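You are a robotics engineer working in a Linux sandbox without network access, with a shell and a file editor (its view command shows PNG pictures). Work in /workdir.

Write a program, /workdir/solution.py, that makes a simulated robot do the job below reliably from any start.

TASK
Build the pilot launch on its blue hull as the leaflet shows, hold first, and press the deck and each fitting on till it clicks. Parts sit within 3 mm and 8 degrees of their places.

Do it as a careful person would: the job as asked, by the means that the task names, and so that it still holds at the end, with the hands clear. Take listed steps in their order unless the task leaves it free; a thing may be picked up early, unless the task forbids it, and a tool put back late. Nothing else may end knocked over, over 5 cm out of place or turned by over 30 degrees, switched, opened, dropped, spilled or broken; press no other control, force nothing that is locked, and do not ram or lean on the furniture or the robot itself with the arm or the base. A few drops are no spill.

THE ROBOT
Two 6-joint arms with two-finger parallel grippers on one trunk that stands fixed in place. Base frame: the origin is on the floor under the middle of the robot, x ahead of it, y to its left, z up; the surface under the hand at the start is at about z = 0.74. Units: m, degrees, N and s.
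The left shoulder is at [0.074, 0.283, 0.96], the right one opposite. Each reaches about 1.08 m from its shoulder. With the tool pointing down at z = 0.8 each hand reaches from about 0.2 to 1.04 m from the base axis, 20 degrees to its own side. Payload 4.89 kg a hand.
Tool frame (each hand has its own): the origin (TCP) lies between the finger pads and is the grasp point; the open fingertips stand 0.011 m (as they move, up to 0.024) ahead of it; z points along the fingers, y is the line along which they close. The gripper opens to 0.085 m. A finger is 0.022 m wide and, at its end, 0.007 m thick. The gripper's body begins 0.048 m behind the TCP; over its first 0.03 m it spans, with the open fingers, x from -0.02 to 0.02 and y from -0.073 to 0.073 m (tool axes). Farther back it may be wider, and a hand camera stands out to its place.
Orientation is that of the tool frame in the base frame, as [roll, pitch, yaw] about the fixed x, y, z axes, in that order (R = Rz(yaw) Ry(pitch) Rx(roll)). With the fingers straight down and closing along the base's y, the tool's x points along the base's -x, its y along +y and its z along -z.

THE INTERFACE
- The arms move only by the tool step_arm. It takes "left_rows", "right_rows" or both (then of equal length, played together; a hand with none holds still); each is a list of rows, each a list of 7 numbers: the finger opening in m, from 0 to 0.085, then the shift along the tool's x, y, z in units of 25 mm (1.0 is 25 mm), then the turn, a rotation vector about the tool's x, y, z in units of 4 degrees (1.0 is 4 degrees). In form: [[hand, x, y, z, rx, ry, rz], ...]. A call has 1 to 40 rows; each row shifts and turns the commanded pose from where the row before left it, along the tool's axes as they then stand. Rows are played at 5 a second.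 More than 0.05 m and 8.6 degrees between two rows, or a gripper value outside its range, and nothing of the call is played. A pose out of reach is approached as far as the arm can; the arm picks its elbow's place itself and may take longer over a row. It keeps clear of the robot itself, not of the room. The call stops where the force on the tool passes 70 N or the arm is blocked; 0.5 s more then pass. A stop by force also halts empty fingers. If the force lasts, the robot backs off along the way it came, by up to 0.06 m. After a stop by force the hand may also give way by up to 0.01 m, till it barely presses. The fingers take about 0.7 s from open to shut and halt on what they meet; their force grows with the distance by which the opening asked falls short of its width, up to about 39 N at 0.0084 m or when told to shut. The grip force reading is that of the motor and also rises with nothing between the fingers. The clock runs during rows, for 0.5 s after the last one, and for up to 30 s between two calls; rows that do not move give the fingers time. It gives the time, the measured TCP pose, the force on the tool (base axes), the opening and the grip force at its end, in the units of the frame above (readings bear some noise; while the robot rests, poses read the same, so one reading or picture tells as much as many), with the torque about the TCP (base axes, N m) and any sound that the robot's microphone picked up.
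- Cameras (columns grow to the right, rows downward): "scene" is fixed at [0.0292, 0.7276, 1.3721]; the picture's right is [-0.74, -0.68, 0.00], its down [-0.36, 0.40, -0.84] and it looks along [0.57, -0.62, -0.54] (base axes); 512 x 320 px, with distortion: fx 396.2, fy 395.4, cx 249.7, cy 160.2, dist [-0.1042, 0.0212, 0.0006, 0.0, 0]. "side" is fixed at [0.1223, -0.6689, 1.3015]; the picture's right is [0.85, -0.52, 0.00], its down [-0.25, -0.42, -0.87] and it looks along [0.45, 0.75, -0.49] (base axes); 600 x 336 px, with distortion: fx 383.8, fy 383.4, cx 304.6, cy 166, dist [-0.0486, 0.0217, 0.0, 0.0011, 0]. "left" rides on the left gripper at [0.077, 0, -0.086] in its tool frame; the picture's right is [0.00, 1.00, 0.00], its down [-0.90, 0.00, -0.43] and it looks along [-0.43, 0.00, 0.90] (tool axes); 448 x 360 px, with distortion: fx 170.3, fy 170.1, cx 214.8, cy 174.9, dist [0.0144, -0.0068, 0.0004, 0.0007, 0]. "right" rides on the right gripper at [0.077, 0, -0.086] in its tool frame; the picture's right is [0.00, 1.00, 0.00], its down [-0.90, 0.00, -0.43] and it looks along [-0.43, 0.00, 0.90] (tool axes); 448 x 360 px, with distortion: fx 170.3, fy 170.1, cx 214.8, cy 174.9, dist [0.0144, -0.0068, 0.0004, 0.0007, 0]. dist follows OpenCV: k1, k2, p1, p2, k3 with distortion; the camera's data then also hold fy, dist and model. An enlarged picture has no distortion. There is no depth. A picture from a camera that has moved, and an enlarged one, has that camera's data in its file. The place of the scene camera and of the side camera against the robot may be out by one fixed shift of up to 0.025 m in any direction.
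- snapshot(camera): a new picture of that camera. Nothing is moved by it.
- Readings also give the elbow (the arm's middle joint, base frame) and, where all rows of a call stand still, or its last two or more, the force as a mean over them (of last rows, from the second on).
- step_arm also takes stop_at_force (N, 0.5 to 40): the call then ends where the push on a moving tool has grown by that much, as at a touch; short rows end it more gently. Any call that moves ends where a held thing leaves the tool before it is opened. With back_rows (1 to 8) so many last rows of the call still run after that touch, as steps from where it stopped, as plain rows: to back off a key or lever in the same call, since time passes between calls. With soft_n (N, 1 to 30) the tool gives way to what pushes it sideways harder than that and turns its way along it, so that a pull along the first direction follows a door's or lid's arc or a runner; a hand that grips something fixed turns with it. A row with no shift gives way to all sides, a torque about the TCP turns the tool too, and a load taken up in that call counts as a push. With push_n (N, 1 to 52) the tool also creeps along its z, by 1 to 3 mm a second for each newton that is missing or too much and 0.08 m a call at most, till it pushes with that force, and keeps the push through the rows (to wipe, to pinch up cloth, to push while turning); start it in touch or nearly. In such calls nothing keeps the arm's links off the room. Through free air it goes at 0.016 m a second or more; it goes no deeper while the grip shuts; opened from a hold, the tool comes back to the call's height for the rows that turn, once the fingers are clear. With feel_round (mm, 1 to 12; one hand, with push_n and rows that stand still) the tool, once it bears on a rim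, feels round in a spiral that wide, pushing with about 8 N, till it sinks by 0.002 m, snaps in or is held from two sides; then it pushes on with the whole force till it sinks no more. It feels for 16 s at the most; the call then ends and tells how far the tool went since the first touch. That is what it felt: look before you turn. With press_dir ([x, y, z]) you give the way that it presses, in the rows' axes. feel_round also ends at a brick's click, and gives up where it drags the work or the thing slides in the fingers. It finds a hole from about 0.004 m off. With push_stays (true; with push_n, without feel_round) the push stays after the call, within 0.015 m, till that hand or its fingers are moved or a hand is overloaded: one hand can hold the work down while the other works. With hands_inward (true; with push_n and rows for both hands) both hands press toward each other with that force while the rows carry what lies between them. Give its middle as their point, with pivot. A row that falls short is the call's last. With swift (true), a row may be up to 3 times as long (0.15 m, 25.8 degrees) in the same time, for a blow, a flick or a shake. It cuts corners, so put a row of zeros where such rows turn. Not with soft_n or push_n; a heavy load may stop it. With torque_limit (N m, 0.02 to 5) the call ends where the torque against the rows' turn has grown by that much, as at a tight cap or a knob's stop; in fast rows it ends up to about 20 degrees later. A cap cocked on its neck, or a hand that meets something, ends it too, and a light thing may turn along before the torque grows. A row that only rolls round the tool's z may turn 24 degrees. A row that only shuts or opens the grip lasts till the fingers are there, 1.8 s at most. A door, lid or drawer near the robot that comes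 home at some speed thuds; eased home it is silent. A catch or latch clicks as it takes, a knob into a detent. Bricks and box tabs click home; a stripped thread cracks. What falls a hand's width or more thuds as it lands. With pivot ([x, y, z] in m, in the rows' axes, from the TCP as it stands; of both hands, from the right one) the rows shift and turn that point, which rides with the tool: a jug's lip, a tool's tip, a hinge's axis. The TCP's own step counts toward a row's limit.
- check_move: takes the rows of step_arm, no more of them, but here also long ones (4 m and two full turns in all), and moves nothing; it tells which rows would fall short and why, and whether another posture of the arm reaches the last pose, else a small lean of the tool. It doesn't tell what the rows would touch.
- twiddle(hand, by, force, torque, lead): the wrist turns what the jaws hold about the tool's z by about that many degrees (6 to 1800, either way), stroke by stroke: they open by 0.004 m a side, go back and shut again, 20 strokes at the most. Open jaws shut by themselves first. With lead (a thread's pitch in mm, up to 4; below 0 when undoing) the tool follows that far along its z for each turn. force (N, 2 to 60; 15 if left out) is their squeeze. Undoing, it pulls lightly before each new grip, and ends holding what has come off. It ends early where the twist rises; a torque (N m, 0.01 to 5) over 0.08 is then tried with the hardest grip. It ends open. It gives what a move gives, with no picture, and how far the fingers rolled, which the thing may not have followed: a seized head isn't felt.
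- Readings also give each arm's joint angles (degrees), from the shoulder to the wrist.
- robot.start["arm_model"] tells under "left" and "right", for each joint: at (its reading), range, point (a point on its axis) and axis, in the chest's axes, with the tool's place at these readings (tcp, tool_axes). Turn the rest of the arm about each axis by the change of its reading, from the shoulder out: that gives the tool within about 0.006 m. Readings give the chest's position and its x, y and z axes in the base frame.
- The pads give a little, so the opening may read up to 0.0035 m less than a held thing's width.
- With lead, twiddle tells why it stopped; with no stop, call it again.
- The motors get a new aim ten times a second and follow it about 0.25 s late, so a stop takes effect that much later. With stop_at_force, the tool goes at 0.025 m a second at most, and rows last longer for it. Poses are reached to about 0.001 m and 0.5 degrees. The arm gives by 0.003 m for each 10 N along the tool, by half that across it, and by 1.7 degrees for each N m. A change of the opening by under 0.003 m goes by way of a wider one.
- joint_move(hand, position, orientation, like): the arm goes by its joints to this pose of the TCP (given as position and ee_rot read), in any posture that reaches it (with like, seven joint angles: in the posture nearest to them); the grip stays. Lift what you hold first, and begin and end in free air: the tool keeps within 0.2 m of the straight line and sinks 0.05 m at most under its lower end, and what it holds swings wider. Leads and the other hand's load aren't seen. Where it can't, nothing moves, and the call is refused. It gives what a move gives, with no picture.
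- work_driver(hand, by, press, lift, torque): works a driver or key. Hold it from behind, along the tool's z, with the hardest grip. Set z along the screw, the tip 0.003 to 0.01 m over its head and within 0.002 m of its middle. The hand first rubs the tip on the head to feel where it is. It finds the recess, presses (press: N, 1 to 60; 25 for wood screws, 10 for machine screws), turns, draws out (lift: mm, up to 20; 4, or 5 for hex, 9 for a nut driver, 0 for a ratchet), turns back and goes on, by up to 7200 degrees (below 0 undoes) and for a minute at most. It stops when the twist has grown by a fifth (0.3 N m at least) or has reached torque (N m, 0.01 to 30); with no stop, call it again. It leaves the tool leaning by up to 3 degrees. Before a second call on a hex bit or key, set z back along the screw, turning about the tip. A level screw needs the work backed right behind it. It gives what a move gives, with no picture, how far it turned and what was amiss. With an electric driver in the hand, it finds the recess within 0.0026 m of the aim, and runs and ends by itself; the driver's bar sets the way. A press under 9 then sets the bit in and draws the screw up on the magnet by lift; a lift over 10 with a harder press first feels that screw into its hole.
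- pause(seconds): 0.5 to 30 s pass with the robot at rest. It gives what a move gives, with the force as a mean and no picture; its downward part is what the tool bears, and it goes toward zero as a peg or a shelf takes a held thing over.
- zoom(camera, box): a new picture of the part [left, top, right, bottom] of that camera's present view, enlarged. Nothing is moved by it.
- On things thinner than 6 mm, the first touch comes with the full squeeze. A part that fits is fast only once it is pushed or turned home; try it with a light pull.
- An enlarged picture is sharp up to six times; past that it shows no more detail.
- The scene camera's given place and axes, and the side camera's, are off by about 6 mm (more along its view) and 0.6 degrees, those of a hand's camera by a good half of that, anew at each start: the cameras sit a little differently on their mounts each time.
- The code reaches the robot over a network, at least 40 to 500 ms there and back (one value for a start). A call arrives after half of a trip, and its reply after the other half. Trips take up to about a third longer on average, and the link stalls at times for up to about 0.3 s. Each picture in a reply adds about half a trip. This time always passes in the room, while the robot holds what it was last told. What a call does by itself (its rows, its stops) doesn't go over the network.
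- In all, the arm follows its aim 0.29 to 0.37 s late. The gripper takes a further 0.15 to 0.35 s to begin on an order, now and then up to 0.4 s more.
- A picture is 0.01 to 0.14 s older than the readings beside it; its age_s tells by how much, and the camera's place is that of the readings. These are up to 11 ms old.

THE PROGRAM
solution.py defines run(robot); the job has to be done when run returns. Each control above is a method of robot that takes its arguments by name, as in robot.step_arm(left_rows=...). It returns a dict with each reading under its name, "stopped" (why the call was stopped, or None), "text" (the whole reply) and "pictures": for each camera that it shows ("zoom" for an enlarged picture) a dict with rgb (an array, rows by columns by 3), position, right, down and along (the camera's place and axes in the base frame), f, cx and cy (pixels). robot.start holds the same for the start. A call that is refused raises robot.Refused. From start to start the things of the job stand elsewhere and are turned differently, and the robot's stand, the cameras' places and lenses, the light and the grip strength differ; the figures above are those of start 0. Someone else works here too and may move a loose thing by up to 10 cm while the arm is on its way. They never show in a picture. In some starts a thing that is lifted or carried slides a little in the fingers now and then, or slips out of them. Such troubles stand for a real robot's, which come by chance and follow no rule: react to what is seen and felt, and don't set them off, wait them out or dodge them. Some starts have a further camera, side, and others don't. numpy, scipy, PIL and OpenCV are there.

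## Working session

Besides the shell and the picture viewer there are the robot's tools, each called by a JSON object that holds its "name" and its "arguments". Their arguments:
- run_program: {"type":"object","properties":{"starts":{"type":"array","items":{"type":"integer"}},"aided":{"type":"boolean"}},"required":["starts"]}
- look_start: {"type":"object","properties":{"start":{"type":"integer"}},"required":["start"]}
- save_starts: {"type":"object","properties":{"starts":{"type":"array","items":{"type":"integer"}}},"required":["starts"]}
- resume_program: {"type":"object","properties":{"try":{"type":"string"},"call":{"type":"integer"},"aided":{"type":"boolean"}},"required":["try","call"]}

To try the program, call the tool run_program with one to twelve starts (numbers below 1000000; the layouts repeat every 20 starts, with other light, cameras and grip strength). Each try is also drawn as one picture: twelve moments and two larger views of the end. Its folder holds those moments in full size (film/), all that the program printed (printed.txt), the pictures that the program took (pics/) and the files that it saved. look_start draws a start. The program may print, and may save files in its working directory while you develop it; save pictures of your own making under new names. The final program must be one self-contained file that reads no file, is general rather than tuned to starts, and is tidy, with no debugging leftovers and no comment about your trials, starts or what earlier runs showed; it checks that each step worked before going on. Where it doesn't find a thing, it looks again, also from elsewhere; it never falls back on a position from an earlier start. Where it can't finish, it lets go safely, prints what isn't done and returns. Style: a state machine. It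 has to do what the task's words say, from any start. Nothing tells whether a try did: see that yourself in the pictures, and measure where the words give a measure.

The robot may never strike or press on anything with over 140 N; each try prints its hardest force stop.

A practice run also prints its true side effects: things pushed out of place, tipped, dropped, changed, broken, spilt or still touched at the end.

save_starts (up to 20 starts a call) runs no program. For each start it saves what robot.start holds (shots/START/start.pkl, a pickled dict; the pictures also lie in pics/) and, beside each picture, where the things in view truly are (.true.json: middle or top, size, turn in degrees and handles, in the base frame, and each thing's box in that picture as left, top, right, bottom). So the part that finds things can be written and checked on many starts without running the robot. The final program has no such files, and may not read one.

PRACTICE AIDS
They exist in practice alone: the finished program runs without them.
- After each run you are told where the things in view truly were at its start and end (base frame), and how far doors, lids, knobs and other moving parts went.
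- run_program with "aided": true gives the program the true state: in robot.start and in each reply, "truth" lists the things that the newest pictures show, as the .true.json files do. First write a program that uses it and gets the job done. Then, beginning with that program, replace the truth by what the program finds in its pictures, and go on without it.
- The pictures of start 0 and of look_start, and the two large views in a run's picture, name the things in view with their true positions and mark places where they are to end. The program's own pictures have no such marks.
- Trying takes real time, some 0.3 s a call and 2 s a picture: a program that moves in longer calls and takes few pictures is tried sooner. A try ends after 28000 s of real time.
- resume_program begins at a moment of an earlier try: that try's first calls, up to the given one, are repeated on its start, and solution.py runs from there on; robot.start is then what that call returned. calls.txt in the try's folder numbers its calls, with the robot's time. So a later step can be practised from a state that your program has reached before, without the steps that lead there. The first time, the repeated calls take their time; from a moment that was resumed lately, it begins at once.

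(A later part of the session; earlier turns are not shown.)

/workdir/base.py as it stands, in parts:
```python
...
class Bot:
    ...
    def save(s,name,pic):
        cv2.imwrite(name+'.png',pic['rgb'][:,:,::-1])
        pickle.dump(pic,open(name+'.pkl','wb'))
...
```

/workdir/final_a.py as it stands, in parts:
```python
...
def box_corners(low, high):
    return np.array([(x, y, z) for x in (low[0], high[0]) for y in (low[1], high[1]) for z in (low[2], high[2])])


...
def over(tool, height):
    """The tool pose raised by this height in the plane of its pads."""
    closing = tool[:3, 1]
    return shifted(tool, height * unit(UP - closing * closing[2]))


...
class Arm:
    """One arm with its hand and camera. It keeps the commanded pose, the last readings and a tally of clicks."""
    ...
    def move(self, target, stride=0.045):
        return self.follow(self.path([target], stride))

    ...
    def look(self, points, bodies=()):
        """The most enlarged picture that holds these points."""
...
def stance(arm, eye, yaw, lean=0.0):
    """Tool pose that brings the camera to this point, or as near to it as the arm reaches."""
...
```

```bash
cd /workdir; diff final_a.py runs/030_start55/solution.py | head -150; ls dev
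```

```text
448a449,450
> 
> 
2117a2120,2275
> 
> 
> import pickle as _pickle, traceback as _tb, time as _time
> _T=[0.0]
> _ev=open('events.txt','w')
> def _say(*a):
>     _ev.write(' '.join(str(x) for x in a)+'\n');_ev.flush()
> def _r(v,n=1):return '['+' '.join('%.*f'%(n,x) for x in v)+']'
> def _th(t):return '%s %s up%s like %.2f'%(t.kind.name,_r(t.middle,3),_r(t.frame[2,:3],2),t.likeness)
> class _Logged:
>     def __init__(s,robot):
>         s._r=robot;s.start=robot.start;s.Refused=robot.Refused;s.n=0
>         s._f=open('log.pkl','wb');_pickle.dump(('start',{},dict(robot.start)),s._f)
>     def __getattr__(s,name):
>         def call(**kw):
>             s.n+=1
>             try:r=getattr(s._r,name)(**kw)
>             except s._r.Refused as e:
>                 _pickle.dump((name,kw,('refused',str(e))),s._f);s._f.flush();print('REFUSED',name,e);raise
>             d=dict(r)
>             if name not in('zoom','snapshot'):d.pop('pictures',None)
>             _pickle.dump((name,kw,d),s._f);s._f.flush();_T[0]=r.get('time_s',_T[0])
>             if name=='step_arm':
>                 h='left' if 'left_rows' in kw else 'right';o={k:v for k,v in kw.items() if not k.endswith('rows') and k!='press_dir'}
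>                 x=[l[:90] for l in r['text'].split('\n') if not l.startswith(('left_','right_','chest','time_s',h+' joints'))]
>                 _say('     #%d'%s.n,h[0],len(kw[h+'_rows']),o,_r(np.array(r[h+'_position'])*1e3),'F',_r(r.get(h+'_mean force') or r[h+'_contact_force']),'gap %.1f'%(r[h+'_finger_gap']*1e3),*x)
>             elif r.get('heard'):_say('     heard in picture:',r['heard'])
>             return r
>         return call
> _fits=open('fits.pkl','wb');_B=[None,''];_depth=[0]
> _look=Arm.look
> def _look2(self,points,bodies=()):
>     v=_look(self,points,bodies)
>     v.rec=dict(n=self.robot.n,tool=v.tool,cam=v.frame,gap=self.gap,tint=self.tint,hand=self.hand,bodies=[(_NAME[id(s)],f) for s,f in bodies]);return v
> Arm.look=_look2
> _NAME={id(k.shape):k.name for k in KIT};_NAME[id(HULL)]='HULL';_NAME[id(LEAFLET)]='LEAFLET'
> def _dump(name,views,thing,out):
>     _pickle.dump(dict(state=_B[1],fn=name,kind=thing.kind.name,frame=thing.frame,out=out,views=[v.rec for v in views]),_fits);_fits.flush()
> _rest=fit_resting
> def fit_resting(view,thing,reach):
>     m=_rest(view,thing,reach)
>     if not _depth[0]:
>         _say('     fit_resting',thing.kind.name,'d',_r((m.thing.middle-thing.middle)@view.tool[:3,:3]*1e3),'%.1f'%apart(thing.frame,m.thing.frame)[1],'met %.2f'%m.met)
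>         _dump('fit_resting',[view],thing,(m.thing.frame,m.met))
>     return m
> _pin=pinpoint
> def pinpoint(view,tint,thing):
>     _depth[0]+=1;out=_pin(view,tint,thing);_depth[0]-=1
>     _dump('pinpoint',[view],thing,out if out is None else (out,1))
>     _say('     pinpoint','GONE' if out is None else 'moved %.1f mm %.0f deg'%(apart(thing.frame,out)[0]*1e3,apart(thing.frame,out)[1]));return out
> _loc=locate
> def locate(views,tint,guess,relief,least):
>     t=_time.process_time();out=_loc(views,tint,guess,relief,least)
>     _dump('locate',views,guess,out and (out.frame,1))
>     _say('     locate',len(views),'NONE' if out is None else _th(out),'cpu %.0f'%(_time.process_time()-t));return out
> _sl=slide_between
> def slide_between(a,b,thing):
>     out=_sl(a,b,thing);_dump('slide',[a,b],thing,out);_say('     slide %.1f agree %.2f'%(out[0]*1e3,out[1]));return out
> _pp=plan_pressing
> def plan_pressing(arms,thing,relief):
>     out=_pp(arms,thing,relief);_say('     PRESS',thing.kind.name,'NOWAY' if out is None else _r(out[1][:3,3]*1e3));return out
> _cal=calibrate
> def calibrate(*a):
>     out=_cal(*a);_say('     hull',_r(out[0][:3,3],4),'%.2f'%yaw_of(out[0]),'met %.2f'%out[2]);_pickle.dump(out,open('cal.pkl','wb'));return out
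> _lr=Builder.look_round
> def _lr2(self,arm,middle):
>     views=_lr(self,arm,middle)
>     if _B[1]=='sweep':_dump('sweep',views,Thing(self.missing()[0],pose(middle)),None)
>     return views
> Builder.look_round=_lr2
> _states=open('states.pkl','wb')
> def _step(self,state):
>     name=state.__name__;_B[:]=self,name;p=self.plan;t=''
>     if name=='approach':
>         T=p.thing.frame@p.hold;t='%s %s at %s like %.2f cost %.1f lean %.0f/%.0f width %.0f final %s'%(p.thing.kind.name,p.arm.hand,_r(p.thing.middle,3),p.thing.likeness,p.cost,np.linalg.norm(tilt_and_yaw(T)[0]),np.linalg.norm(tilt_and_yaw(p.goal@p.hold)[0]),p.width*1e3,p.to_seat)
>     if name in('insert','set_down'):t='goal '+_r((p.goal@p.hold)[:3,3]*1e3)
>     if name=='examine':t=_th(self.lead)
>     if name=='sweep':t=_r(self.lead,2)
>     if name=='choose' and not self.fitted and not self.tries:_say('     found %d, least like %.2f'%(len(self.loose),min(x.likeness for x in self.loose)))
>     _say('%.0fs #%d'%(_T[0],self.robot.n),name,t)
>     _pickle.dump(dict(n=self.robot.n,state=name,hull=self.hull,leaflet=self.leaflet,table=self.table,tints=[a.tint for a in self.arms],loose=[(x.kind.name,x.frame,x.likeness) for x in self.loose],fitted=[(x.kind.name,x.frame) for x in self.fitted]),_states);_states.flush()
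>     if name=='withdraw' and self.hull is not None and not self.holding:_closing(self)
>     return state()
> def _closing(self):
>     arm=self.arms[0];arm.opening=OPEN;ims=[]
>     for off,yaw,lean in(((-0.22,0,0.30),0,20),((0,0.0,0.42),0,0)):
>         self.travel(arm,stance(arm,self.hull[:3,3]+off,yaw,lean) if lean==0 else tool_at(self.hull[:3,3]+(-0.13,0,0.27),180,-15))
>         ims.append(arm.look(carry(self.hull,box_corners((-.17,-.06,.05),(.2,.06,.17)))).rgb[:,:,::-1])
>     cv2.imwrite('end.png',np.hstack(ims))
> def _loop(self):
>     state=self.find_hull
>     while state:
>         try:state=_step(self,state)
>         except self.robot.Refused as refusal:
>             state=self.report if self.trouble else self.give_up(f"a call was refused ({refusal})")
> Builder.run=_loop
> _run=run
> def run(robot):
>     try:_run(_Logged(robot))
>     except Exception:print(_tb.format_exc());_say(_tb.format_exc())
>     print('sim %.0f s, cpu %.0f s'%(_T[0],_time.process_time()))
> 
> _S={'n':597,'state':'press_on','hull':np.array([[0.00022146475120221523, 0.9999999754766816, 1.1674591915138394e-08, 0.6099453220672612], [-0.9999999754766817, 0.00022146475120212459, 7.766281749362349e-09, 0.04493883646380969], [7.763696048317221e-09, -1.1676311586491558e-08, 0.9999999999999999, 0.7398136218475105], [0.0, 0.0, 0.0, 1.0]]),'leaflet':np.array([[1.0, 0.0, 0.0, 0.6899453220672611], [0.0, 1.0, 0.0, 0.14493883646381023], [0.0, 0.0, 1.0, 0.74], [0.0, 0.0, 0.0, 1.0]]),'table':np.array([[0.5578087824770317, 0.20992729464678767], [0.5578087824781991, 0.2099272946475643], [0.6620087799217018, 0.2099503712738629], [0.6620087799228693, 0.20995037127463953], [0.5558121044973463, 0.19492685208513502], [0.5558121044985138, 0.19492685208591165], [0.6640121018439232, 0.19495081457121508],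 [0.6640121018450907, 0.1949508145719917], [0.5536165338463217, 0.17492636535314873], [0.5536165338474891, 0.17492636535392536], [0.666216531084996, 0.1749513022841341], [0.6662165310861635, 0.17495130228491074], [0.5527187485159046, 0.1649261662801058], [0.5527187485170721, 0.16492616628088244], [0.667118745710437, 0.16495150184764334], [0.6671187457116046, 0.16495150184841997], [0.551423177842809, 0.14492587886639563], [0.5514231778439764, 0.14492587886717226], [0.6684231749735808, 0.14495179024228627], [0.6684231749747482, 0.1449517902430629], [0.5513236207747638, 0.14292585676896713], [0.5513236207759312, 0.14292585676974376], [0.6685236179006309, 0.14295181243780802], [0.6685236179017984, 0.14295181243858465], [0.5544070277914485, -0.053073465171618824], [0.554407027792616, -0.053073465170842195], [0.6655270250664174, -0.05304885600846524], [0.6655270250675849, -0.05304885600768861], [0.5548674707096701, -0.05507336324878664], [0.5548674707108376, -0.05507336324801001], [0.6650674680072005, -0.055048957833204175], [0.665067468008368, -0.055048957832427546], [0.5576696852885169, -0.0650727429022501], [0.5576696852896844, -0.06507274290147347], [0.6622696827233778, -0.06504957768927436], [0.6622696827245453, -0.06504957768849773], [0.5610718998526497, -0.07507198967686282], [0.5610718998538171, -0.07507198967608619], [0.6588718974542691, -0.07505033042419526], [0.6588718974554366, -0.07505033042341863], [0.5652741143971638, -0.0850710592796746], [0.5652741143983312, -0.08507105927889796], [0.6546741122047791, -0.08505126033091712], [0.6546741122059465, -0.08505126033014049], [0.5699763289294162, -0.09507001815011076], [0.5699763289305836, -0.09507001814933413], [0.6499763269675507, -0.09505230097001457], [0.6499763269687182, -0.09505230096923795], [0.5752785434469546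, -0.1050688441416962], [0.575278543448122, -0.10506884414091958], [0.6446785417450364, -0.10505347448796276], [0.6446785417462038, -0.10505347448718613], [0.581480757942422, -0.11506747081500557], [0.5814807579435896, -0.11506747081422894], [0.6384807565445929, -0.11505484732418703], [0.6384807565457604, -0.1150548473234104], [0.5886829724133662, -0.12506587602356373], [0.5886829724145336, -0.1250658760227871], [0.6312829713686728, -0.1250564416251625], [0.6312829713698402, -0.12505644162438587], [0.5966851868646916, -0.1350641040603209], [0.5966851868658591, -0.13506410405954428], [0.6232851862123714, -0.13505821309793895], [0.6232851862135389, -0.13505821309716232], [0.609388419938613, -0.1496612910999402], [0.6093884199397805, -0.14966129109916357], [0.6105884199091851, -0.14966102534223874], [0.6105884199103525, -0.1496610253414621], [0.5513236207747638, 0.14292585676896713], [0.5513236207759312, 0.14292585676974376], [0.5504276071623564, 0.1249256578921108], [0.5504276071635239, 0.12492565789288743], [0.5498320364720944, 0.10492552550372644], [0.5498320364732618, 0.10492552550450307], [0.5496453243620713, 0.04492548268217529], [0.5496453243632387, 0.04492548268295192], [0.549758612244691, -0.015074493699950488], [0.5497586122458585, -0.015074493699173859], [0.5502608268799414, -0.025074382722341713], [0.5502608268811089, -0.025074382721565085], [0.5510630415078348, -0.035074205305307575], [0.5510630415090022, -0.035074205304530946], [0.5525652561185618, -0.04507387286294758], [0.5525652561197293, -0.045073872862170954], [0.5544070277914485, -0.053073465171618824], [0.554407027792616, -0.053073465170842195], [0.5689236203431534, 0.1429297545485883], [0.5689236203443209, 0.14292975454936493], [0.568967027434389, -0.05307024064484132], [0.5689670274355565, -0.05307024064406469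], [0.6685236179006309, 0.14295181243780802], [0.6685236179017984, 0.14295181243858465], [0.6694276042440815, 0.12495201219750385], [0.6694276042452489, 0.12495201219828048], [0.6700320335243916, 0.10495214556682093], [0.6700320335255591, 0.10495214556759756], [0.6702453214045591, 0.04495219133117027], [0.6702453214057265, 0.044952191331946896], [0.6701586092920835, -0.015047829343905757], [0.670158609293251, -0.015047829343129128], [0.6696608239518572, -0.025047939831048187], [0.6696608239530246, -0.025047939830271558], [0.6688630386189879, -0.03504811675761595], [0.6688630386201553, -0.035048116756839325], [0.6673652533032849, -0.045048448709509574], [0.6673652533044523, -0.045048448708732945], [0.6655270250664174, -0.05304885600846524], [0.6655270250675849, -0.05304885600768861], [0.6509236183322412, 0.14294791465818688], [0.6509236183334087, 0.1429479146589635], [0.6509670254234768, -0.05305208053524275], [0.6509670254246444, -0.05305208053446612], [0.5979774355676867, -0.10006381701368386], [0.621977434979127, -0.10005850185965501], [0.5979805360742035, -0.11406381667035742], [0.6219805354856439, -0.11405850151632857], [0.5993777456540533, -0.10146350688210184], [0.620577745134159, -0.10145881182937636], [0.5993802260592668, -0.11266350660744068], [0.6205802255393724, -0.11265881155471519], [0.5979774356213898, -0.10006381697795896], [0.6219774350328302, -0.10005850182393011], [0.5979805361279067, -0.11406381663463253], [0.6219805355393471, -0.11405850148060367], [0.6099181713059852, 0.1675388340008906], [0.6107765499781198, 0.16762356886981342], [0.6116019041918973, 0.16787413695354833], [0.6123625160477463, 0.1682809090611576], [0.6130291556586025, 0.16882825316866626], [0.6135762044380765, 0.16949513514897682], [0.6139826396083615, 0.1702559271015777], [0.6142328420937953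, 0.17108139221838745], [0.6143171967531773, 0.1719398083378933], [0.6142324618842545, 0.17279818701002786], [0.6139818938005196, 0.1736235412238054], [0.6135751216929103, 0.17438415307965435], [0.6130277775854016, 0.17505079269051058], [0.6123608956050911, 0.17559784146998456], [0.6116001036524902, 0.17600427664026966], [0.6107746385356805, 0.17625447912570327], [0.6099162224161746, 0.1763388337850854], [0.60905784374404, 0.17625409891616253], [0.6082324895302625, 0.17600353083242762], [0.6074718776744136, 0.17559675872481836], [0.6068052380635574, 0.17504941461730975], [0.6062581892840834, 0.17438253263699913], [0.6058517541137982, 0.17362174068439828], [0.6056015516283646, 0.17279627556758853], [0.6055171969689825, 0.1719378594480827], [0.6056019318379053, 0.17107948077594812], [0.6058524999216403, 0.17025412656217057], [0.6062592720292496, 0.1694935147063216], [0.6068066161367581, 0.1688268750954654], [0.6074734981170687, 0.16827982631599142], [0.6082342900696696, 0.16787339114570632], [0.6090597551864794, 0.1676231886602727], [0.6099181713760328, 0.1675388340474883], [0.6107765500481673, 0.16762356891641111], [0.6116019042619448, 0.16787413700014603], [0.6123625161177938, 0.1682809091077553], [0.61302915572865, 0.16882825321526396], [0.613576204508124, 0.16949513519557452], [0.6139826396784092, 0.1702559271481754], [0.6142328421638428, 0.17108139226498514], [0.6143171968232248, 0.171939808384491], [0.614232461954302, 0.17279818705662556], [0.6139818938705671, 0.1736235412704031], [0.6135751217629578, 0.17438415312625205], [0.6130277776554491, 0.17505079273710827], [0.6123608956751386, 0.17559784151658225], [0.6116001037225378, 0.17600427668686736], [0.610774638605728, 0.17625447917230097], [0.6099162224862221, 0.1763388338316831], [0.6090578438140876, 0.17625409896276023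], [0.6082324896003101, 0.17600353087902532], [0.6074718777444611, 0.17559675877141606], [0.6068052381336049, 0.17504941466390744], [0.6062581893541309, 0.17438253268359682], [0.6058517541838458, 0.17362174073099598], [0.6056015516984121, 0.17279627561418623], [0.6055171970390301, 0.1719378594946804], [0.6056019319079529, 0.17107948082254582], [0.6058524999916878, 0.17025412660876826], [0.6062592720992971, 0.1694935147529193], [0.6068066162068058, 0.1688268751420631], [0.6074734981871163, 0.16827982636258912], [0.6082342901397172, 0.16787339119230402], [0.6090597552565269, 0.1676231887068704], [0.6099179499229561, 0.16853883403073125], [0.610581242533242, 0.16860431097489886], [0.6112190162438882, 0.16879793176687588], [0.6118067617688624, 0.1691122556682103], [0.6123218923772513, 0.1695352033876488], [0.612744611888663, 0.17005052128152515], [0.6130586754293379, 0.17063840597217128], [< truncated 22093 characters >603098771], [0.6718080385467666, -0.03504746454392366], [0.655885252955552, -0.045050991543455966], [0.6702352532329029, -0.04504781310567362], [0.65441502470966, -0.05305131734338318], [0.6683050249982916, -0.053048240779386406], [0.6509236177029808, 0.14294791423958428], [0.6509236183322412, 0.14294791465818688], [0.6509670247942164, -0.05305208095384533], [0.6509670254234768, -0.05305208053524275], [0.5689236197138928, 0.1429297541299857], [0.6509236177029808, 0.14294791423958428], [0.5689670268051285, -0.0530702410634439], [0.6509670247942164, -0.05305208095384533], [0.5689236200232696, 0.1429297543357922], [0.6509236180123574, 0.14294791444539076], [0.5689670271145052, -0.05307024085763743], [0.650967025103593, -0.05305208074803886], [0.5683736200309201, 0.14292963252629587], [0.5688736200186584, 0.14292974325867147], [0.5684170271221557, -0.05307036266713374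], [0.568917027109894, -0.05307025193475814], [0.5683736204278562, 0.14292963279034945], [0.5688736204155945, 0.14292974352272506], [0.5684170275190918, -0.053070362403080155], [0.5689170275068302, -0.05307025167070455], [0.650973618005294, 0.14294792551474517], [0.6514736179930323, 0.14294803624712077], [0.6510170250965296, -0.05305206967868444], [0.6515170250842679, -0.05305195894630884], [0.6509736184022301, 0.14294792577879875], [0.6514736183899684, 0.14294803651117435], [0.6510170254934657, -0.05305206941463086], [0.651517025481204, -0.053051958682255256], [0.5689236310906698, 0.1428797543331352], [0.6509236290797578, 0.14289791444273378], [0.5689237418230454, 0.14237975434539688], [0.6509237398121333, 0.14239791445499544], [0.5689236314876059, 0.1428797545971888], [0.6509236294766938, 0.14289791470678737], [0.5689237422199815, 0.14237975460945046], [0.6509237402090694, 0.14239791471904903], [0.5689669053030547, -0.052520240875008416], [0.6509669032921426, -0.052502080765409846], [0.5689670160354303, -0.05302024086274675], [0.6509670140245182, -0.05300208075314818], [0.5689669056999909, -0.05252024061095483], [0.6509669036890787, -0.05250208050135626], [0.5689670164323665, -0.05302024059869317], [0.6509670144214543, -0.0530020804890946], [0.5419114396279129, 0.19792377310866027], [0.6779114362927415, 0.19795389231482374], [0.5419823083482975, -0.12207621904387789], [0.6779823050131263, -0.12204609983771442], [0.5419114397446587, 0.1979237731863231], [0.6779114364094875, 0.19795389239248656], [0.5419823084650435, -0.12207621896621507], [0.6779823051298722, -0.1220460997600516], [0.5419134329274196, 0.18892377340703298], [0.6779134295922483, 0.18895389261319645], [0.5419165334339364, 0.17492377375035942], [0.6779165300987652, 0.1749538929565229], [0.541913433230959, 0.1889237736089563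], [0.6779134298957877, 0.18895389281511976], [0.5419165337374758, 0.17492377395228273], [0.6779165304023045, 0.1749538931584462], [0.5419437735983343, 0.051923776766727534], [0.677943770263163, 0.051953895972891025], [0.5419468741048511, 0.037923777110053986], [0.6779468707696799, 0.03795389631621748], [0.5419437739018736, 0.05192377696865086], [0.6779437705667024, 0.05195389617481435], [0.5419468744083905, 0.03792377731197731], [0.6779468710732193, 0.0379538965181408], [0.5419648127496985, -0.043076220903557234], [0.6779648094145272, -0.043046101697393736], [0.5419679132562153, -0.05707622056023078], [0.677967909921044, -0.057046101354067284], [0.541964813053238, -0.04307622070163391], [0.6779648097180666, -0.04304610149547041], [0.5419679135597547, -0.05707622035830746], [0.6779679102245835, -0.05704610115214396], [0.5068776149021631, -0.2378630319504597], [0.40975098951402084, 0.41148892137555254], [0.4745357612182717, 0.0843685277990296], [0.5002815747000428, 0.37523662016315246], [0.39726251889687847, -0.2622386562931122], [0.5695946541723899, 0.43074758277675207], [0.5669977035145023, -0.3155959727553837], [0.6564077472025336, -0.3186466592310164], [0.5581725796533437, 0.3274087653165327], [0.3635076030579847, 0.3217485267778431], [0.5482665183997062, 0.37156675372973763], [0.7912873428660641, -0.15802322231462024], [0.4864147923552962, -0.315867949695369], [0.5904730652468766, 0.37724488669648226], [0.47726229396947056, -0.08426513714529449], [0.784926788017823, -0.33480624681008525], [0.7491795469685704, -0.16349884375014193], [0.7116607192751137, -0.2528313988554902], [0.4489439481962167, 0.25385334968597356]]),'tints':[np.array([0.0925000011920929, -0.1875]),np.array([0.10249999910593033, -0.19750000536441803])],'loose':[['mast',np.array([[0.00022146475120221523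, 0.9999999754766816, 1.1674591915138394e-08, 0.6099537393972735], [-0.9999999754766817, 0.00022146475120212459, 7.766281749362349e-09, 0.006938838506274074], [7.763696048317221e-09, -1.1676311586491558e-08, 0.9999999999999999, 0.882813622142531], [0.0, 0.0, 0.0, 1.0]]),1.0]],'fitted':[['trim weight',np.array([[0.00022146475120221523, 0.9999999754766816, 1.1674591915138394e-08, 0.6099625967381402], [-0.9999999754766817, 0.00022146475120212459, 7.766281749362349e-09, -0.033061161343785346], [7.763696048317221e-09, -1.1676311586491558e-08, 0.9999999999999999, 0.7758136224530788], [0.0, 0.0, 0.0, 1.0]])],['battery',np.array([[0.00022146475120221523, 0.9999999754766816, 1.1674591915138394e-08, 0.6099517449653313], [-0.9999999754766817, 0.00022146475120212459, 7.766281749362349e-09, 0.015938837454572058], [7.763696048317221e-09, -1.1676311586491558e-08, 0.9999999999999999, 0.7758136220726577], [0.0, 0.0, 0.0, 1.0]])],['motor',np.array([[0.00022146475120221523, 0.9999999754766816, 1.1674591915138394e-08, 0.6099389000097616], [-0.9999999754766817, 0.00022146475120212459, 7.766281749362349e-09, 0.0739388360322196], [7.763696048317221e-09, -1.1676311586491558e-08, 0.9999999999999999, 0.7758136216223633], [0.0, 0.0, 0.0, 1.0]])],['servo',np.array([[0.00022146475120221523, 0.9999999754766816, 1.1674591915138394e-08, 0.6099282697017039], [-0.9999999754766817, 0.00022146475120212459, 7.766281749362349e-09, 0.12193883485510032], [7.763696048317221e-09, -1.1676311586491558e-08, 0.9999999999999999, 0.775813621249706], [0.0, 0.0, 0.0, 1.0]])],['deck',np.array([[0.00022146475120221523, 0.9999999754766816, 1.1674591915138394e-08, 0.6099453228844826], [-0.9999999754766817, 0.00022146475120212459, 7.766281749362349e-09, 0.04493883700744941], [7.763696048317221e-09, -1.1676311586491558e-08, 0.9999999999999999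, 0.8098136218475105], [0.0, 0.0, 0.0, 1.0]])],['bollard',np.array([[0.00022146475120221523, 0.9999999754766816, 1.1674591915138394e-08, 0.574912768424372], [-0.9999999754766817, 0.00022146475120212459, 7.766281749362349e-09, 0.19193108213622956], [7.763696048317221e-09, -1.1676311586491558e-08, 0.9999999999999999, 0.8098136211149182], [0.0, 0.0, 0.0, 1.0]])],['bollard',np.array([[0.00022146475120221523, 0.9999999754766816, 1.1674591915138394e-08, 0.6449127667077397], [-0.9999999754766817, 0.00022146475120212459, 7.766281749362349e-09, 0.1919465846688137], [7.763696048317221e-09, -1.1676311586491558e-08, 0.9999999999999999, 0.8098136202975763], [0.0, 0.0, 0.0, 1.0]])],['bollard',np.array([[0.00022146475120221523, 0.9999999754766816, 1.1674591915138394e-08, 0.574973006836699], [-0.9999999754766817, 0.00022146475120212459, 7.766281749362349e-09, -0.08006891119342788], [7.763696048317221e-09, -1.1676311586491558e-08, 0.9999999999999999, 0.8098136232266434], [0.0, 0.0, 0.0, 1.0]])],['bollard',np.array([[0.00022146475120221523, 0.9999999754766816, 1.1674591915138394e-08, 0.6449730051200667], [-0.9999999754766817, 0.00022146475120212459, 7.766281749362349e-09, -0.08005340866084373], [7.763696048317221e-09, -1.1676311586491558e-08, 0.9999999999999999, 0.8098136224093017], [0.0, 0.0, 0.0, 1.0]])],['winch',np.array([[0.00022146475120221523, 0.9999999754766816, 1.1674591915138394e-08, 0.6099789855266653], [-0.9999999754766817, 0.00022146475120212459, 7.766281749362349e-09, -0.1070611592650062], [7.763696048317221e-09, -1.1676311586491558e-08, 0.9999999999999999, 0.8098136230275923], [0.0, 0.0, 0.0, 1.0]])],['towing post',np.array([[0.00022146475120221523, 0.9999999754766816, 1.1674591915138394e-08, 0.6099171968610799], [-0.9999999754766817, 0.00022146475120212459, 7.766281749362349e-09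, 0.171938833892988], [7.763696048317221e-09, -1.1676311586491558e-08, 0.9999999999999999, 0.8098136208615212], [0.0, 0.0, 0.0, 1.0]])],['life raft',np.array([[0.00022146475120221523, 0.9999999754766816, 1.1674591915138394e-08, 0.6099267199621276], [-0.9999999754766817, 0.00022146475120212459, 7.766281749362349e-09, 0.1289388350251535], [7.763696048317221e-09, -1.1676311586491558e-08, 0.9999999999999999, 0.81981362119536], [0.0, 0.0, 0.0, 1.0]])],['cabin',np.array([[0.00022146475120221523, 0.9999999754766816, 1.1674591915138394e-08, 0.6099541815912766], [-0.9999999754766817, 0.00022146475120212459, 7.766281749362349e-09, 0.004938838066044955], [7.763696048317221e-09, -1.1676311586491558e-08, 0.9999999999999999, 0.8198136221580584], [0.0, 0.0, 0.0, 1.0]])],['smoke stack',np.array([[0.00022146475120221523, 0.9999999754766816, 1.1674591915138394e-08, 0.6099364646446722], [-0.9999999754766817, 0.00022146475120212459, 7.766281749362349e-09, 0.08493883625950513], [7.763696048317221e-09, -1.1676311586491558e-08, 0.9999999999999999, 0.8398136215369627], [0.0, 0.0, 0.0, 1.0]])],['vent',np.array([[0.00022146475120221523, 0.9999999754766816, 1.1674591915138394e-08, 0.6099473164875288], [-0.9999999754766817, 0.00022146475120212459, 7.766281749362349e-09, 0.035938837507745416], [7.763696048317221e-09, -1.1676311586491558e-08, 0.9999999999999999, 0.8458136219173837], [0.0, 0.0, 0.0, 1.0]])],['wheelhouse',np.array([[0.00022146475120221523, 0.9999999754766816, 1.1674591915138394e-08, 0.6099568394718304], [-0.9999999754766817, 0.00022146475120212459, 7.766281749362349e-09, -0.0070611614377519075], [7.763696048317221e-09, -1.1676311586491558e-08, 0.9999999999999999, 0.8458136222512227], [0.0, 0.0, 0.0, 1.0]])],['roof',np.array([[0.00022146475120221523, 0.9999999754766816, 1.1674591915138394e-08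, 0.6099568397870444], [-0.9999999754766817, 0.00022146475120212459, 7.766281749362349e-09, -0.007061161228062295], [7.763696048317221e-09, -1.1676311586491558e-08, 0.9999999999999999, 0.8728136222512227], [0.0, 0.0, 0.0, 1.0]])],['radar dome',np.array([[0.00022146475120221523, 0.9999999754766816, 1.1674591915138394e-08, 0.6099599404103071], [-0.9999999754766817, 0.00022146475120212459, 7.766281749362349e-09, -0.021061160807073008], [7.763696048317221e-09, -1.1676311586491558e-08, 0.9999999999999999, 0.8828136223599145], [0.0, 0.0, 0.0, 1.0]])]]}
> _AM={'left':{'at':[-10.97,-1.29,0.0,95.34,94.05,90.0,-10.97],'range':[[-170.0,170.0],[-95.0,112.0],[0.0,0.0],[2.0,164.0],[-66.0,273.0],[-170.0,170.0],[-175.0,175.0]],'point':[[0.06,0.42,0.0],[0.0863,0.2845,0.0],[0.0863,0.2845,0.0],[0.0519,0.4113,0.4249],[0.4358,0.4857,0.3972],[0.46,0.3611,0.3972],[0.5581,0.3801,0.2972]],'axis':[[0.0,0.0,-1.0],[-0.1904,0.9817,0.0],[0.0,0.0,0.0],[-0.1904,0.9817,0.0],[0.1904,-0.9817,0.0],[0.9817,0.1904,-0.0001],[0.0001,0.0001,1.0]],'slides':[False,False,False,False,False,False,False],'tcp':[0.5581,0.3801,0.1552],'tool_axes':[[-1.0,0.0,0.0001],[0.0,1.0,-0.0001],[-0.0001,-0.0001,-1.0]]},'right':{'at':[20.55,13.68,0.0,92.71,106.41,90.01,20.54],'range':[[-170.0,170.0],[-95.0,112.0],[0.0,0.0],[2.0,164.0],[-66.0,273.0],[-170.0,170.0],[-175.0,175.0]],'point':[[0.06,-0.42,0.0],[0.0116,-0.2908,0.0],[0.0116,-0.2908,0.0],[0.1517,-0.3782,0.4129],[0.5038,-0.2462,0.3024],[0.4592,-0.1272,0.3024],[0.5529,-0.0921,0.2024]],'axis':[[0.0,0.0,1.0],[-0.351,0.9364,0.0],[0.0,0.0,0.0],[-0.351,0.9364,0.0],[0.351,-0.9364,0.0],[-0.9364,-0.351,-0.0003],[0.0003,0.0,-1.0]],'slides':[False,False,False,False,False,False,False],'tcp':[0.5529,-0.0921,0.0603],'tool_axes':[[-1.0,-0.0001,-0.0003],[-0.0001,1.0,0.0],[0.0003,0.0,-1.0]]}}
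> _P={'left':{'f':170.3,'cx':214.8,'cy':174.9},'right':{'f':170.3,'cx':214.8,'cy':174.9}}
> _M=[np.array([[0.9999959567576294, 0.0003141720094461711, 0.002826263317835178, -0.0011482548682029436], [-0.0003282014584713819, 0.9999876211313166, 0.0049648633347950085, -0.00080301400958176], [-0.0028246685108021816, -0.004965770844392149, 0.9999836810507085, 0.007751123687560621], [0.0, 0.0, 0.0, 1.0]]),np.array([[0.999999258690373, -0.001210209290956714, 0.0001342094503313119, 0.0007033336849903731], [0.0012101010060253648, 0.9999989446170725, 0.0008040026718043695, -0.0034350312468374947], [-0.0001351823201923446, -0.0008038396687985806, 0.9999996677837084, 0.006323392335162489], [0.0, 0.0, 0.0, 1.0]])]
> _K={k.name:k for k in KIT}
> def resumed(robot):
>     robot=_Logged(robot);robot.start=dict(robot.start,arm_model=_AM,pictures={h:dict(p,rgb=np.zeros((360,448,3))) for h,p in _P.items()})
>     b=Builder(robot);b.hull,b.leaflet,b.table=_S['hull'],_S['leaflet'],_S['table']
>     for a,t,m in zip(b.arms,_S['tints'],_M):a.tint,a.mount,a.opening=t,m,min(OPEN,max(0,a.gap))
>     b.loose=[Thing(_K[k],f) for k,f,_ in _S['loose']];b.fitted=[Thing(_K[k],f) for k,f in _S['fitted']];b.places=b.places[len(b.fitted):]
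>     for a in b.arms:a.clicks=a.pops=0
>     b.arms[0].clicks=b.clicks_before=b.latched_before=sum(t.kind.clicks for t in b.fitted)
>     return b
> def run(robot):
>     b=resumed(robot);arm=b.arms[1];mast=b.seated;stack=b.bearers();rng=np.random.default_rng(1)
>     b.arms[0].clicks=0
>     out=open('cycles.txt','w');res={}
>     def say(*a):out.write(' '.join(map(str,a))+'\n');out.flush()
>     def press(method):
>         yaw=arm.bearing(mast.middle)+rng.uniform(-60,60)
>         tool=tool_at(carry(mast.frame,(0,0,0.057+fingertip(0))),yaw);arm.opening=0
>         arm.set_fingers(0);b.travel(arm,tool);c,p=arm.clicks,arm.pops;forces=PRESSES[:5]
>         if b.come_near(arm,tool):
>             if method=='B':forces=(2.6,3.5,5)
>             if method=='C':arm.lower(tool,[-0.005],0.0007,1.8)
>             if method=='D':
>                 arm.lower(tool,[-0.005],0.00025,1.2);a=rng.uniform(0,6.28)
>                 if arm.clicks==c:arm.lower(shifted(tool,0.005*np.array([np.cos(a),np.sin(a),0])),[-0.005],0.00025,3)
>             for force in forces:
>                 if arm.clicks>c:break
>                 arm.lower(tool,[-0.005],0.00025,force)
>         e=(arm.tool[:3,3]-tool[:3,3])*1e3
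>         arm.trim();arm.rise(0.03)
>         say(method,'snaps',arm.clicks-c,'pops',arm.pops-p,e.round(1))
>         res.setdefault(method,[]).append((arm.clicks-c,arm.pops-p))
>     def repair(want,things):
>         b.to_press=list(things)
>         while arm.clicks-arm.pops+b.arms[0].clicks-b.arms[0].pops<want and b.to_press:b.press_again()
>         return b.latched()==want
>     def pull():
>         pick=tool_at((mast.frame@hold_of(mast.kind.grips[0],0,0))[:3,3],yaw_of(b.hull)+180*(abs(arm.roll(tool_at(mast.middle,yaw_of(b.hull))))>90))
>         arm.opening=0.024;b.travel(arm,pick);p=arm.pops
>         arm.move(over(pick,0.012),0.012);b.come_near(arm,pick);arm.lower(pick,[0],0.001,3);arm.set_fingers(0);arm.trim()
>         for k in (2,-2,4,-4):
collect.py
drop.py
exp.py
exp1.py
log.py
pop.py
probe.py
strip.py
which.py
```

```bash
cd /workdir; cat final_a.py > solution.py; cat >> solution.py <<'E'


def run(robot):
    robot.start = dict(robot.start, arm_model={"right": {"point": [[0.06, -0.42, 0.0]]}},
                       pictures={"right": {"f": 170.3, "cx": 214.8, "cy": 174.9, "rgb": np.zeros((360, 448, 3))}})
    arm = Arm(robot, "right")
    middle = np.array([0.64, 0.03, 0.85])
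    arm.move(over(arm.aim, 0.04))
    arm.move(stance(arm, np.array([0.42, 0.0, 1.16]), 0, 0))
    view = arm.look(middle + box_corners((-0.08, -0.2, -0.03), (0.08, 0.2, 0.08)))
    cv2.imwrite("end.png", view.rgb[:, :, ::-1])
    print("looked")
E
grep -n "class _Logged" -A3 runs/030_start55/solution.py | head -5
```

```text
2129:class _Logged:
2130-    def __init__(s,robot):
2131-        s._r=robot;s.start=robot.start;s.Refused=robot.Refused;s.n=0
2132-        s._f=open('log.pkl','wb');_pickle.dump(('start',{},dict(robot.start)),s._f)
```

{"name": "resume_program", "arguments": {"try": "031_start58", "call": 551}}

```text
start 58: the program ran to its end; ended at 1007 s after 3 calls; force stops 0; side effects: none; picture: runs/032_start58/film.png
truly, at the start (base frame, m): steering servo middle [0.557, 0.372, 0.753], turned -113.0 degrees; launch motor middle [0.547, 0.437, 0.75], turned 176.0 degrees; launch battery middle [0.665, 0.362, 0.75], turned 25.0 degrees; trim weight middle [0.747, 0.449, 0.748], turned 100.0 degrees; main deck middle [0.494, 0.153, 0.758], turned -106.0 degrees; deck bollard middle [0.683, 0.289, 0.75], turned -80.0 degrees; deck bollard middle [0.781, 0.086, 0.75], turned -113.0 degrees; deck bollard middle [0.451, 0.33, 0.75], turned -52.0 degrees; deck bollard middle [0.555, 0.48, 0.75], turned 131.0 degrees; towing post middle [0.77, 0.023, 0.753], turned -39.0 degrees; anchor winch middle [0.713, -0.177, 0.753], turned 27.0 degrees; launch cabin middle [0.527, -0.07, 0.756], turned 66.0 degrees; life raft middle [0.534, -0.334, 0.753], turned -20.0 degrees; mushroom vent middle [0.777, -0.184, 0.75], turned -81.0 degrees; smoke stack middle [0.743, -0.271, 0.757], turned -131.0 degrees; wheelhouse middle [0.501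, -0.184, 0.756], turned 42.0 degrees
truly, at the end (base frame, m): steering servo middle [0.66, 0.172, 0.789], turned 90.0 degrees; launch motor middle [0.66, 0.128, 0.786], turned -90.0 degrees; launch battery middle [0.66, 0.067, 0.786], turned -90.0 degrees; trim weight middle [0.66, 0.017, 0.784], turned -90.0 degrees; main deck middle [0.66, 0.095, 0.829], turned -90.0 degrees; deck bollard middle [0.624, -0.03, 0.82], turned -80.0 degrees; deck bollard middle [0.694, -0.03, 0.82], turned 172.0 degrees; deck bollard middle [0.695, 0.242, 0.82], turned -53.0 degrees; deck bollard middle [0.625, 0.242, 0.82], turned 121.0 degrees; towing post middle [0.66, 0.222, 0.823], turned -174.0 degrees; anchor winch middle [0.659, -0.057, 0.823], turned 90.0 degrees; launch cabin middle [0.66, 0.055, 0.837], turned -90.0 degrees; life raft middle [0.66, 0.179, 0.833], turned 89.0 degrees; mushroom vent middle [0.66, 0.086, 0.857], turned -14.0 degrees; smoke stack middle [0.66, 0.135, 0.857], turned -99.0 degrees; wheelhouse middle [0.66, 0.043, 0.863], turned -90.0 degrees
looked
```

{"name": "resume_program", "arguments": {"try": "031_start62", "call": 609}}

```text
start 62: the program ran to its end; ended at 1210 s after 3 calls; force stops 0; side effects: none; picture: runs/033_start62/film.png
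truly, at the start (base frame, m): steering servo middle [0.683, 0.359, 0.753], turned 65.0 degrees; launch motor middle [0.456, 0.299, 0.75], turned -123.0 degrees; launch battery middle [0.878, 0.349, 0.75], turned 21.0 degrees; trim weight middle [0.771, 0.263, 0.748], turned 44.0 degrees; main deck middle [0.514, 0.09, 0.758], turned -87.0 degrees; deck bollard middle [0.607, 0.282, 0.75], turned 2.0 degrees; deck bollard middle [0.571, 0.286, 0.75], turned -69.0 degrees; deck bollard middle [0.808, 0.081, 0.75], turned 60.0 degrees; deck bollard middle [0.724, 0.296, 0.75], turned -164.0 degrees; towing post middle [0.771, -0.146, 0.753], turned 159.0 degrees; anchor winch middle [0.533, -0.192, 0.753], turned 135.0 degrees; launch cabin middle [0.482, -0.078, 0.756], turned 28.0 degrees; life raft middle [0.819, -0.327, 0.753], turned -84.0 degrees; mushroom vent middle [0.734, -0.315, 0.75], turned 72.0 degrees; smoke stack middle [0.566, -0.269, 0.757], turned 0.0 degrees; wheelhouse middle [0.448, -0.356, 0.756], turned 124.0 degrees
truly, at the end (base frame, m): steering servo middle [0.659, 0.072, 0.789], turned -90.0 degrees; launch motor middle [0.659, 0.028, 0.786], turned -90.0 degrees; launch battery middle [0.659, -0.034, 0.786], turned -90.0 degrees; trim weight middle [0.66, -0.083, 0.784], turned -90.0 degrees; main deck middle [0.66, -0.005, 0.829], turned -90.0 degrees; deck bollard middle [0.695, 0.142, 0.82], turned -13.0 degrees; deck bollard middle [0.625, -0.13, 0.82], turned -154.0 degrees; deck bollard middle [0.695, -0.13, 0.82], turned 0.0 degrees; deck bollard middle [0.625, 0.142, 0.82], turned -179.0 degrees; towing post middle [0.66, 0.122, 0.823], turned -126.0 degrees; anchor winch middle [0.66, -0.157, 0.823], turned -90.0 degrees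; launch cabin middle [0.66, -0.045, 0.837], turned -90.0 degrees; life raft middle [0.66, 0.079, 0.833], turned 91.0 degrees; mushroom vent middle [0.66, -0.014, 0.857], turned 178.0 degrees; smoke stack middle [0.66, 0.035, 0.857], turned 32.0 degrees; wheelhouse middle [0.66, -0.057, 0.863], turned -90.0 degrees
looked
```

{"name": "resume_program", "arguments": {"try": "031_start64", "call": 658}}

```text
start 64: the program ran to its end; ended at 1430 s after 3 calls; force stops 0; side effects: none; picture: runs/034_start64/film.png
truly, at the start (base frame, m): steering servo middle [0.626, 0.3, 0.753], turned -28.0 degrees; launch motor middle [0.699, 0.35, 0.75], turned -130.0 degrees; launch battery middle [0.715, 0.158, 0.75], turned 80.0 degrees; trim weight middle [0.568, 0.375, 0.748], turned 86.0 degrees; main deck middle [0.433, 0.092, 0.758], turned -81.0 degrees; deck bollard middle [0.617, 0.455, 0.75], turned 154.0 degrees; deck bollard middle [0.486, 0.475, 0.75], turned 99.0 degrees; deck bollard middle [0.399, 0.363, 0.75], turned 164.0 degrees; deck bollard middle [0.451, 0.447, 0.75], turned -18.0 degrees; towing post middle [0.648, -0.219, 0.753], turned 162.0 degrees; anchor winch middle [0.545, -0.34, 0.753], turned 58.0 degrees; launch cabin middle [0.454, -0.126, 0.756], turned 4.0 degrees; life raft middle [0.39, -0.291, 0.753], turned 48.0 degrees; mushroom vent middle [0.765, -0.398, 0.75], turned 164.0 degrees; smoke stack middle [0.802, -0.343, 0.757], turned -2.0 degrees; wheelhouse middle [0.706, -0.289, 0.756], turned -89.0 degrees
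truly, at the end (base frame, m): steering servo middle [0.609, 0.123, 0.789], turned -90.0 degrees; launch motor middle [0.61, 0.079, 0.786], turned -90.0 degrees; launch battery middle [0.61, 0.017, 0.786], turned 90.0 degrees; trim weight middle [0.61, -0.032, 0.784], turned -90.0 degrees; main deck middle [0.609, 0.046, 0.829], turned -90.0 degrees; deck bollard middle [0.644, 0.193, 0.82], turned 65.0 degrees; deck bollard middle [0.574, 0.193, 0.82], turned -6.0 degrees; deck bollard middle [0.645, -0.079, 0.82], turned 56.0 degrees; deck bollard middle [0.575, -0.079, 0.82], turned -139.0 degrees; towing post middle [0.609, 0.173, 0.823], turned -108.0 degrees; anchor winch middle [0.61, -0.106, 0.823], turned 90.0 degrees; launch cabin middle [0.61, 0.006, 0.837], turned -90.0 degrees; life raft middle [0.609, 0.13, 0.833], turned 90.0 degrees; mushroom vent middle [0.61, 0.037, 0.857], turned -89.0 degrees; smoke stack middle [0.609, 0.086, 0.857], turned 30.0 degrees; wheelhouse middle [0.61, -0.006, 0.863], turned -90.0 degrees
looked
```

```bash
cd /workdir; cp final_a.py solution.py; cmp solution.py runs/031_start57/solution.py && echo "identical to the file tried in run 031"; tail -4 solution.py; python3 - <<'E'
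from PIL import Image, ImageDraw
ims=[]
for d in ('032_start58','033_start62','034_start64'):
    im=Image.open(f'runs/{d}/end.png').convert('RGB'); print(im.size)
    im=im.resize((im.width*900//im.width, im.height*900//im.width),Image.LANCZOS)
    h=im.height; im=im.crop((0,h//2-230,900,h//2+230))
    ImageDraw.Draw(im).text((4,4),d,fill='red'); ims.append(im)
m=Image.new('RGB',(900,460*3))
for i,im in enumerate(ims): m.paste(im,(0,460*i))
m.save('/tmp/m3.png')
E
```

```text
identical to the file tried in run 031


def run(robot):
    Builder(robot).run()
(448, 358)
(448, 358)
(448, 358)
```

View /tmp/m3.png

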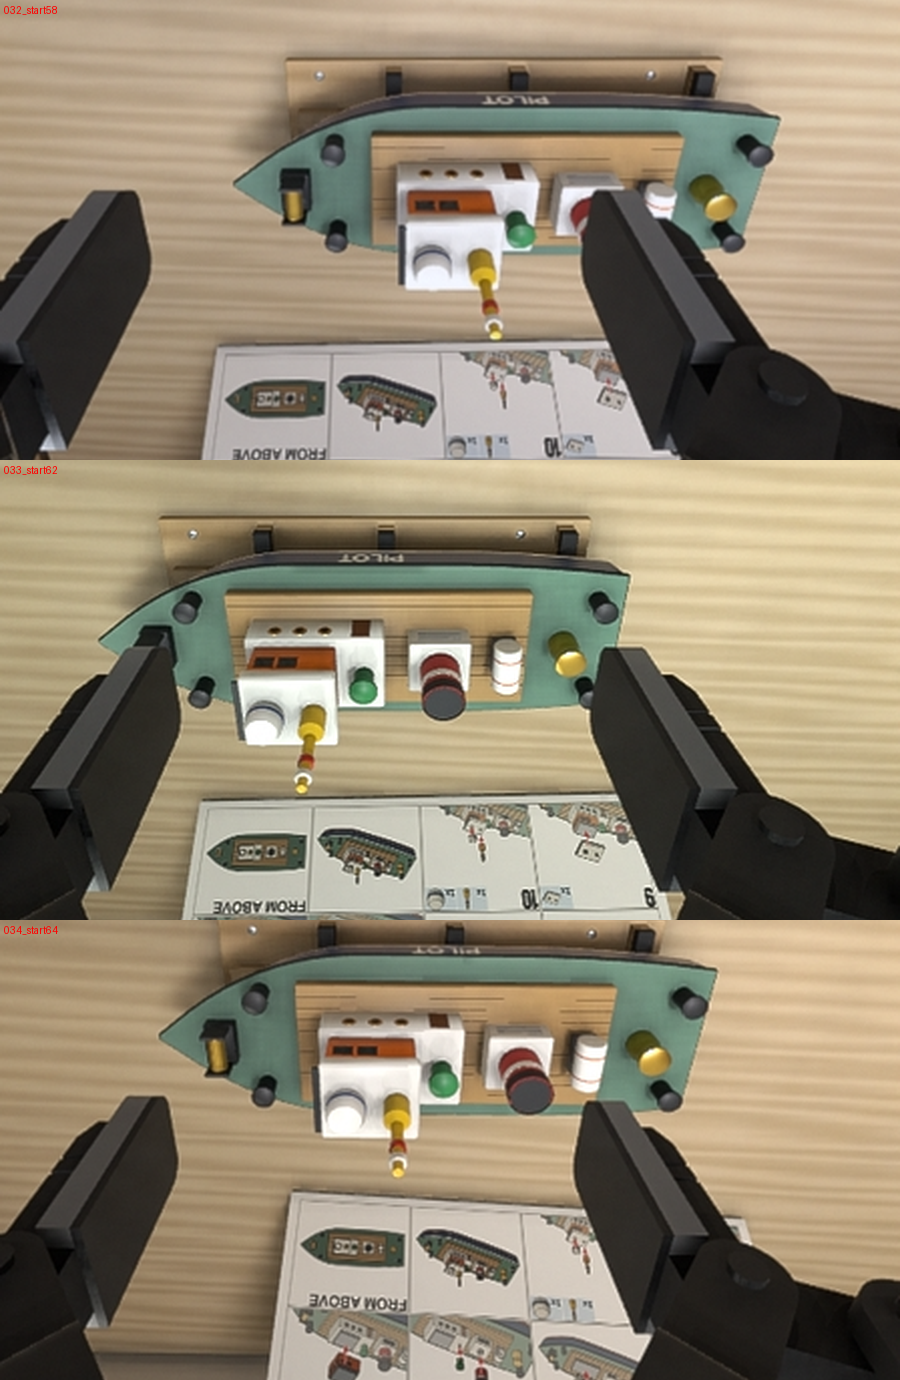

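```bash
cd /workdir; cat runs/031_start68/pics/737_zoom.json; echo; ls runs/031_start68/pics | grep png | head -70 | tr '\n' ' '; echo; head -70 runs/031_start68/calls.txt | awk '{printf "%s:%s ", $1,$4}'; echo; grep -n "^SEARCHES\|^STATIONS" -A2 solution.py
```

```text
{"position": [0.492, -0.2679, 0.9168], "right": [0.0018, 1.0, -0.0012], "down": [0.8157, -0.0007, 0.5784], "along": [0.5784, -0.002, -0.8157], "f": 735.0, "cx": 221.2, "cy": 163.7, "age_s": 0.017}
000_left.png 000_right.png 000_scene.png 000_side.png 004_zoom.png 005_zoom.png 007_zoom.png 008_zoom.png 011_zoom.png 012_zoom.png 014_zoom.png 015_zoom.png 018_zoom.png 019_zoom.png 021_zoom.png 022_zoom.png 023_zoom.png 024_zoom.png 025_zoom.png 028_zoom.png 029_zoom.png 030_zoom.png 031_zoom.png 032_zoom.png 034_zoom.png 035_zoom.png 037_zoom.png 038_zoom.png 039_zoom.png 041_zoom.png 042_zoom.png 043_zoom.png 045_zoom.png 046_zoom.png 050_zoom.png 052_zoom.png 054_zoom.png 055_zoom.png 058_zoom.png 059_zoom.png 061_zoom.png 062_zoom.png 065_zoom.png 066_zoom.png 068_zoom.png 069_zoom.png 070_zoom.png 071_zoom.png 072_zoom.png 075_zoom.png 076_zoom.png 077_zoom.png 078_zoom.png 079_zoom.png 081_zoom.png 082_zoom.png 083_zoom.png 085_zoom.png 086_zoom.png 088_zoom.png 089_zoom.png 090_zoom.png 091_zoom.png 093_zoom.png 098_zoom.png 103_zoom.png 105_zoom.png 108_zoom.png 139_zoom.png 144_zoom.png 
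1:step_arm 2:step_arm 3:zoom 4:zoom 5:step_arm 6:zoom 7:zoom 8:step_arm 9:zoom 10:zoom 11:step_arm 12:zoom 13:zoom 14:step_arm 15:zoom 16:zoom 17:step_arm 18:zoom 19:zoom 20:zoom 21:zoom 22:zoom 23:step_arm 24:zoom 25:zoom 26:zoom 27:zoom 28:zoom 29:step_arm 30:zoom 31:zoom 32:zoom 33:zoom 34:zoom 35:step_arm 36:zoom 37:zoom 38:zoom 39:zoom 40:zoom 41:step_arm 42:step_arm 43:zoom 44:zoom 45:step_arm 46:zoom 47:zoom 48:step_arm 49:zoom 50:zoom 51:step_arm 52:zoom 53:zoom 54:step_arm 55:zoom 56:zoom 57:step_arm 58:zoom 59:zoom 60:zoom 61:zoom 62:zoom 63:step_arm 64:zoom 65:zoom 66:zoom 67:zoom 68:zoom 69:step_arm 70:zoom 
1594:STATIONS = [(0.14, 0.12), (-0.15, 0.12), (-0.15, 0.36), (0.14, 0.36)]
1595-HIGH_LOOKS = [(0.55, 0.10, 0.48), (0.70, 0.25, 0.42), (0.45, 0.30, 0.48)]
1596-# Each round of a search: the hand's offset for a sweep, the least likeness of a lead and the least worth of a find.
1597:SEARCHES = [((-0.04, 0, 0.40), 0.33, 0.8), ((-0.12, 0.08, 0.36), 0.2, 0.75), ((0.02, -0.08, 0.36), 0.12, 0.65)]
1598-TRIES_PER_PART = 18
1599-PRESSES = (1.2, 1.8, 2.5, 3.5, 5, 7)
```

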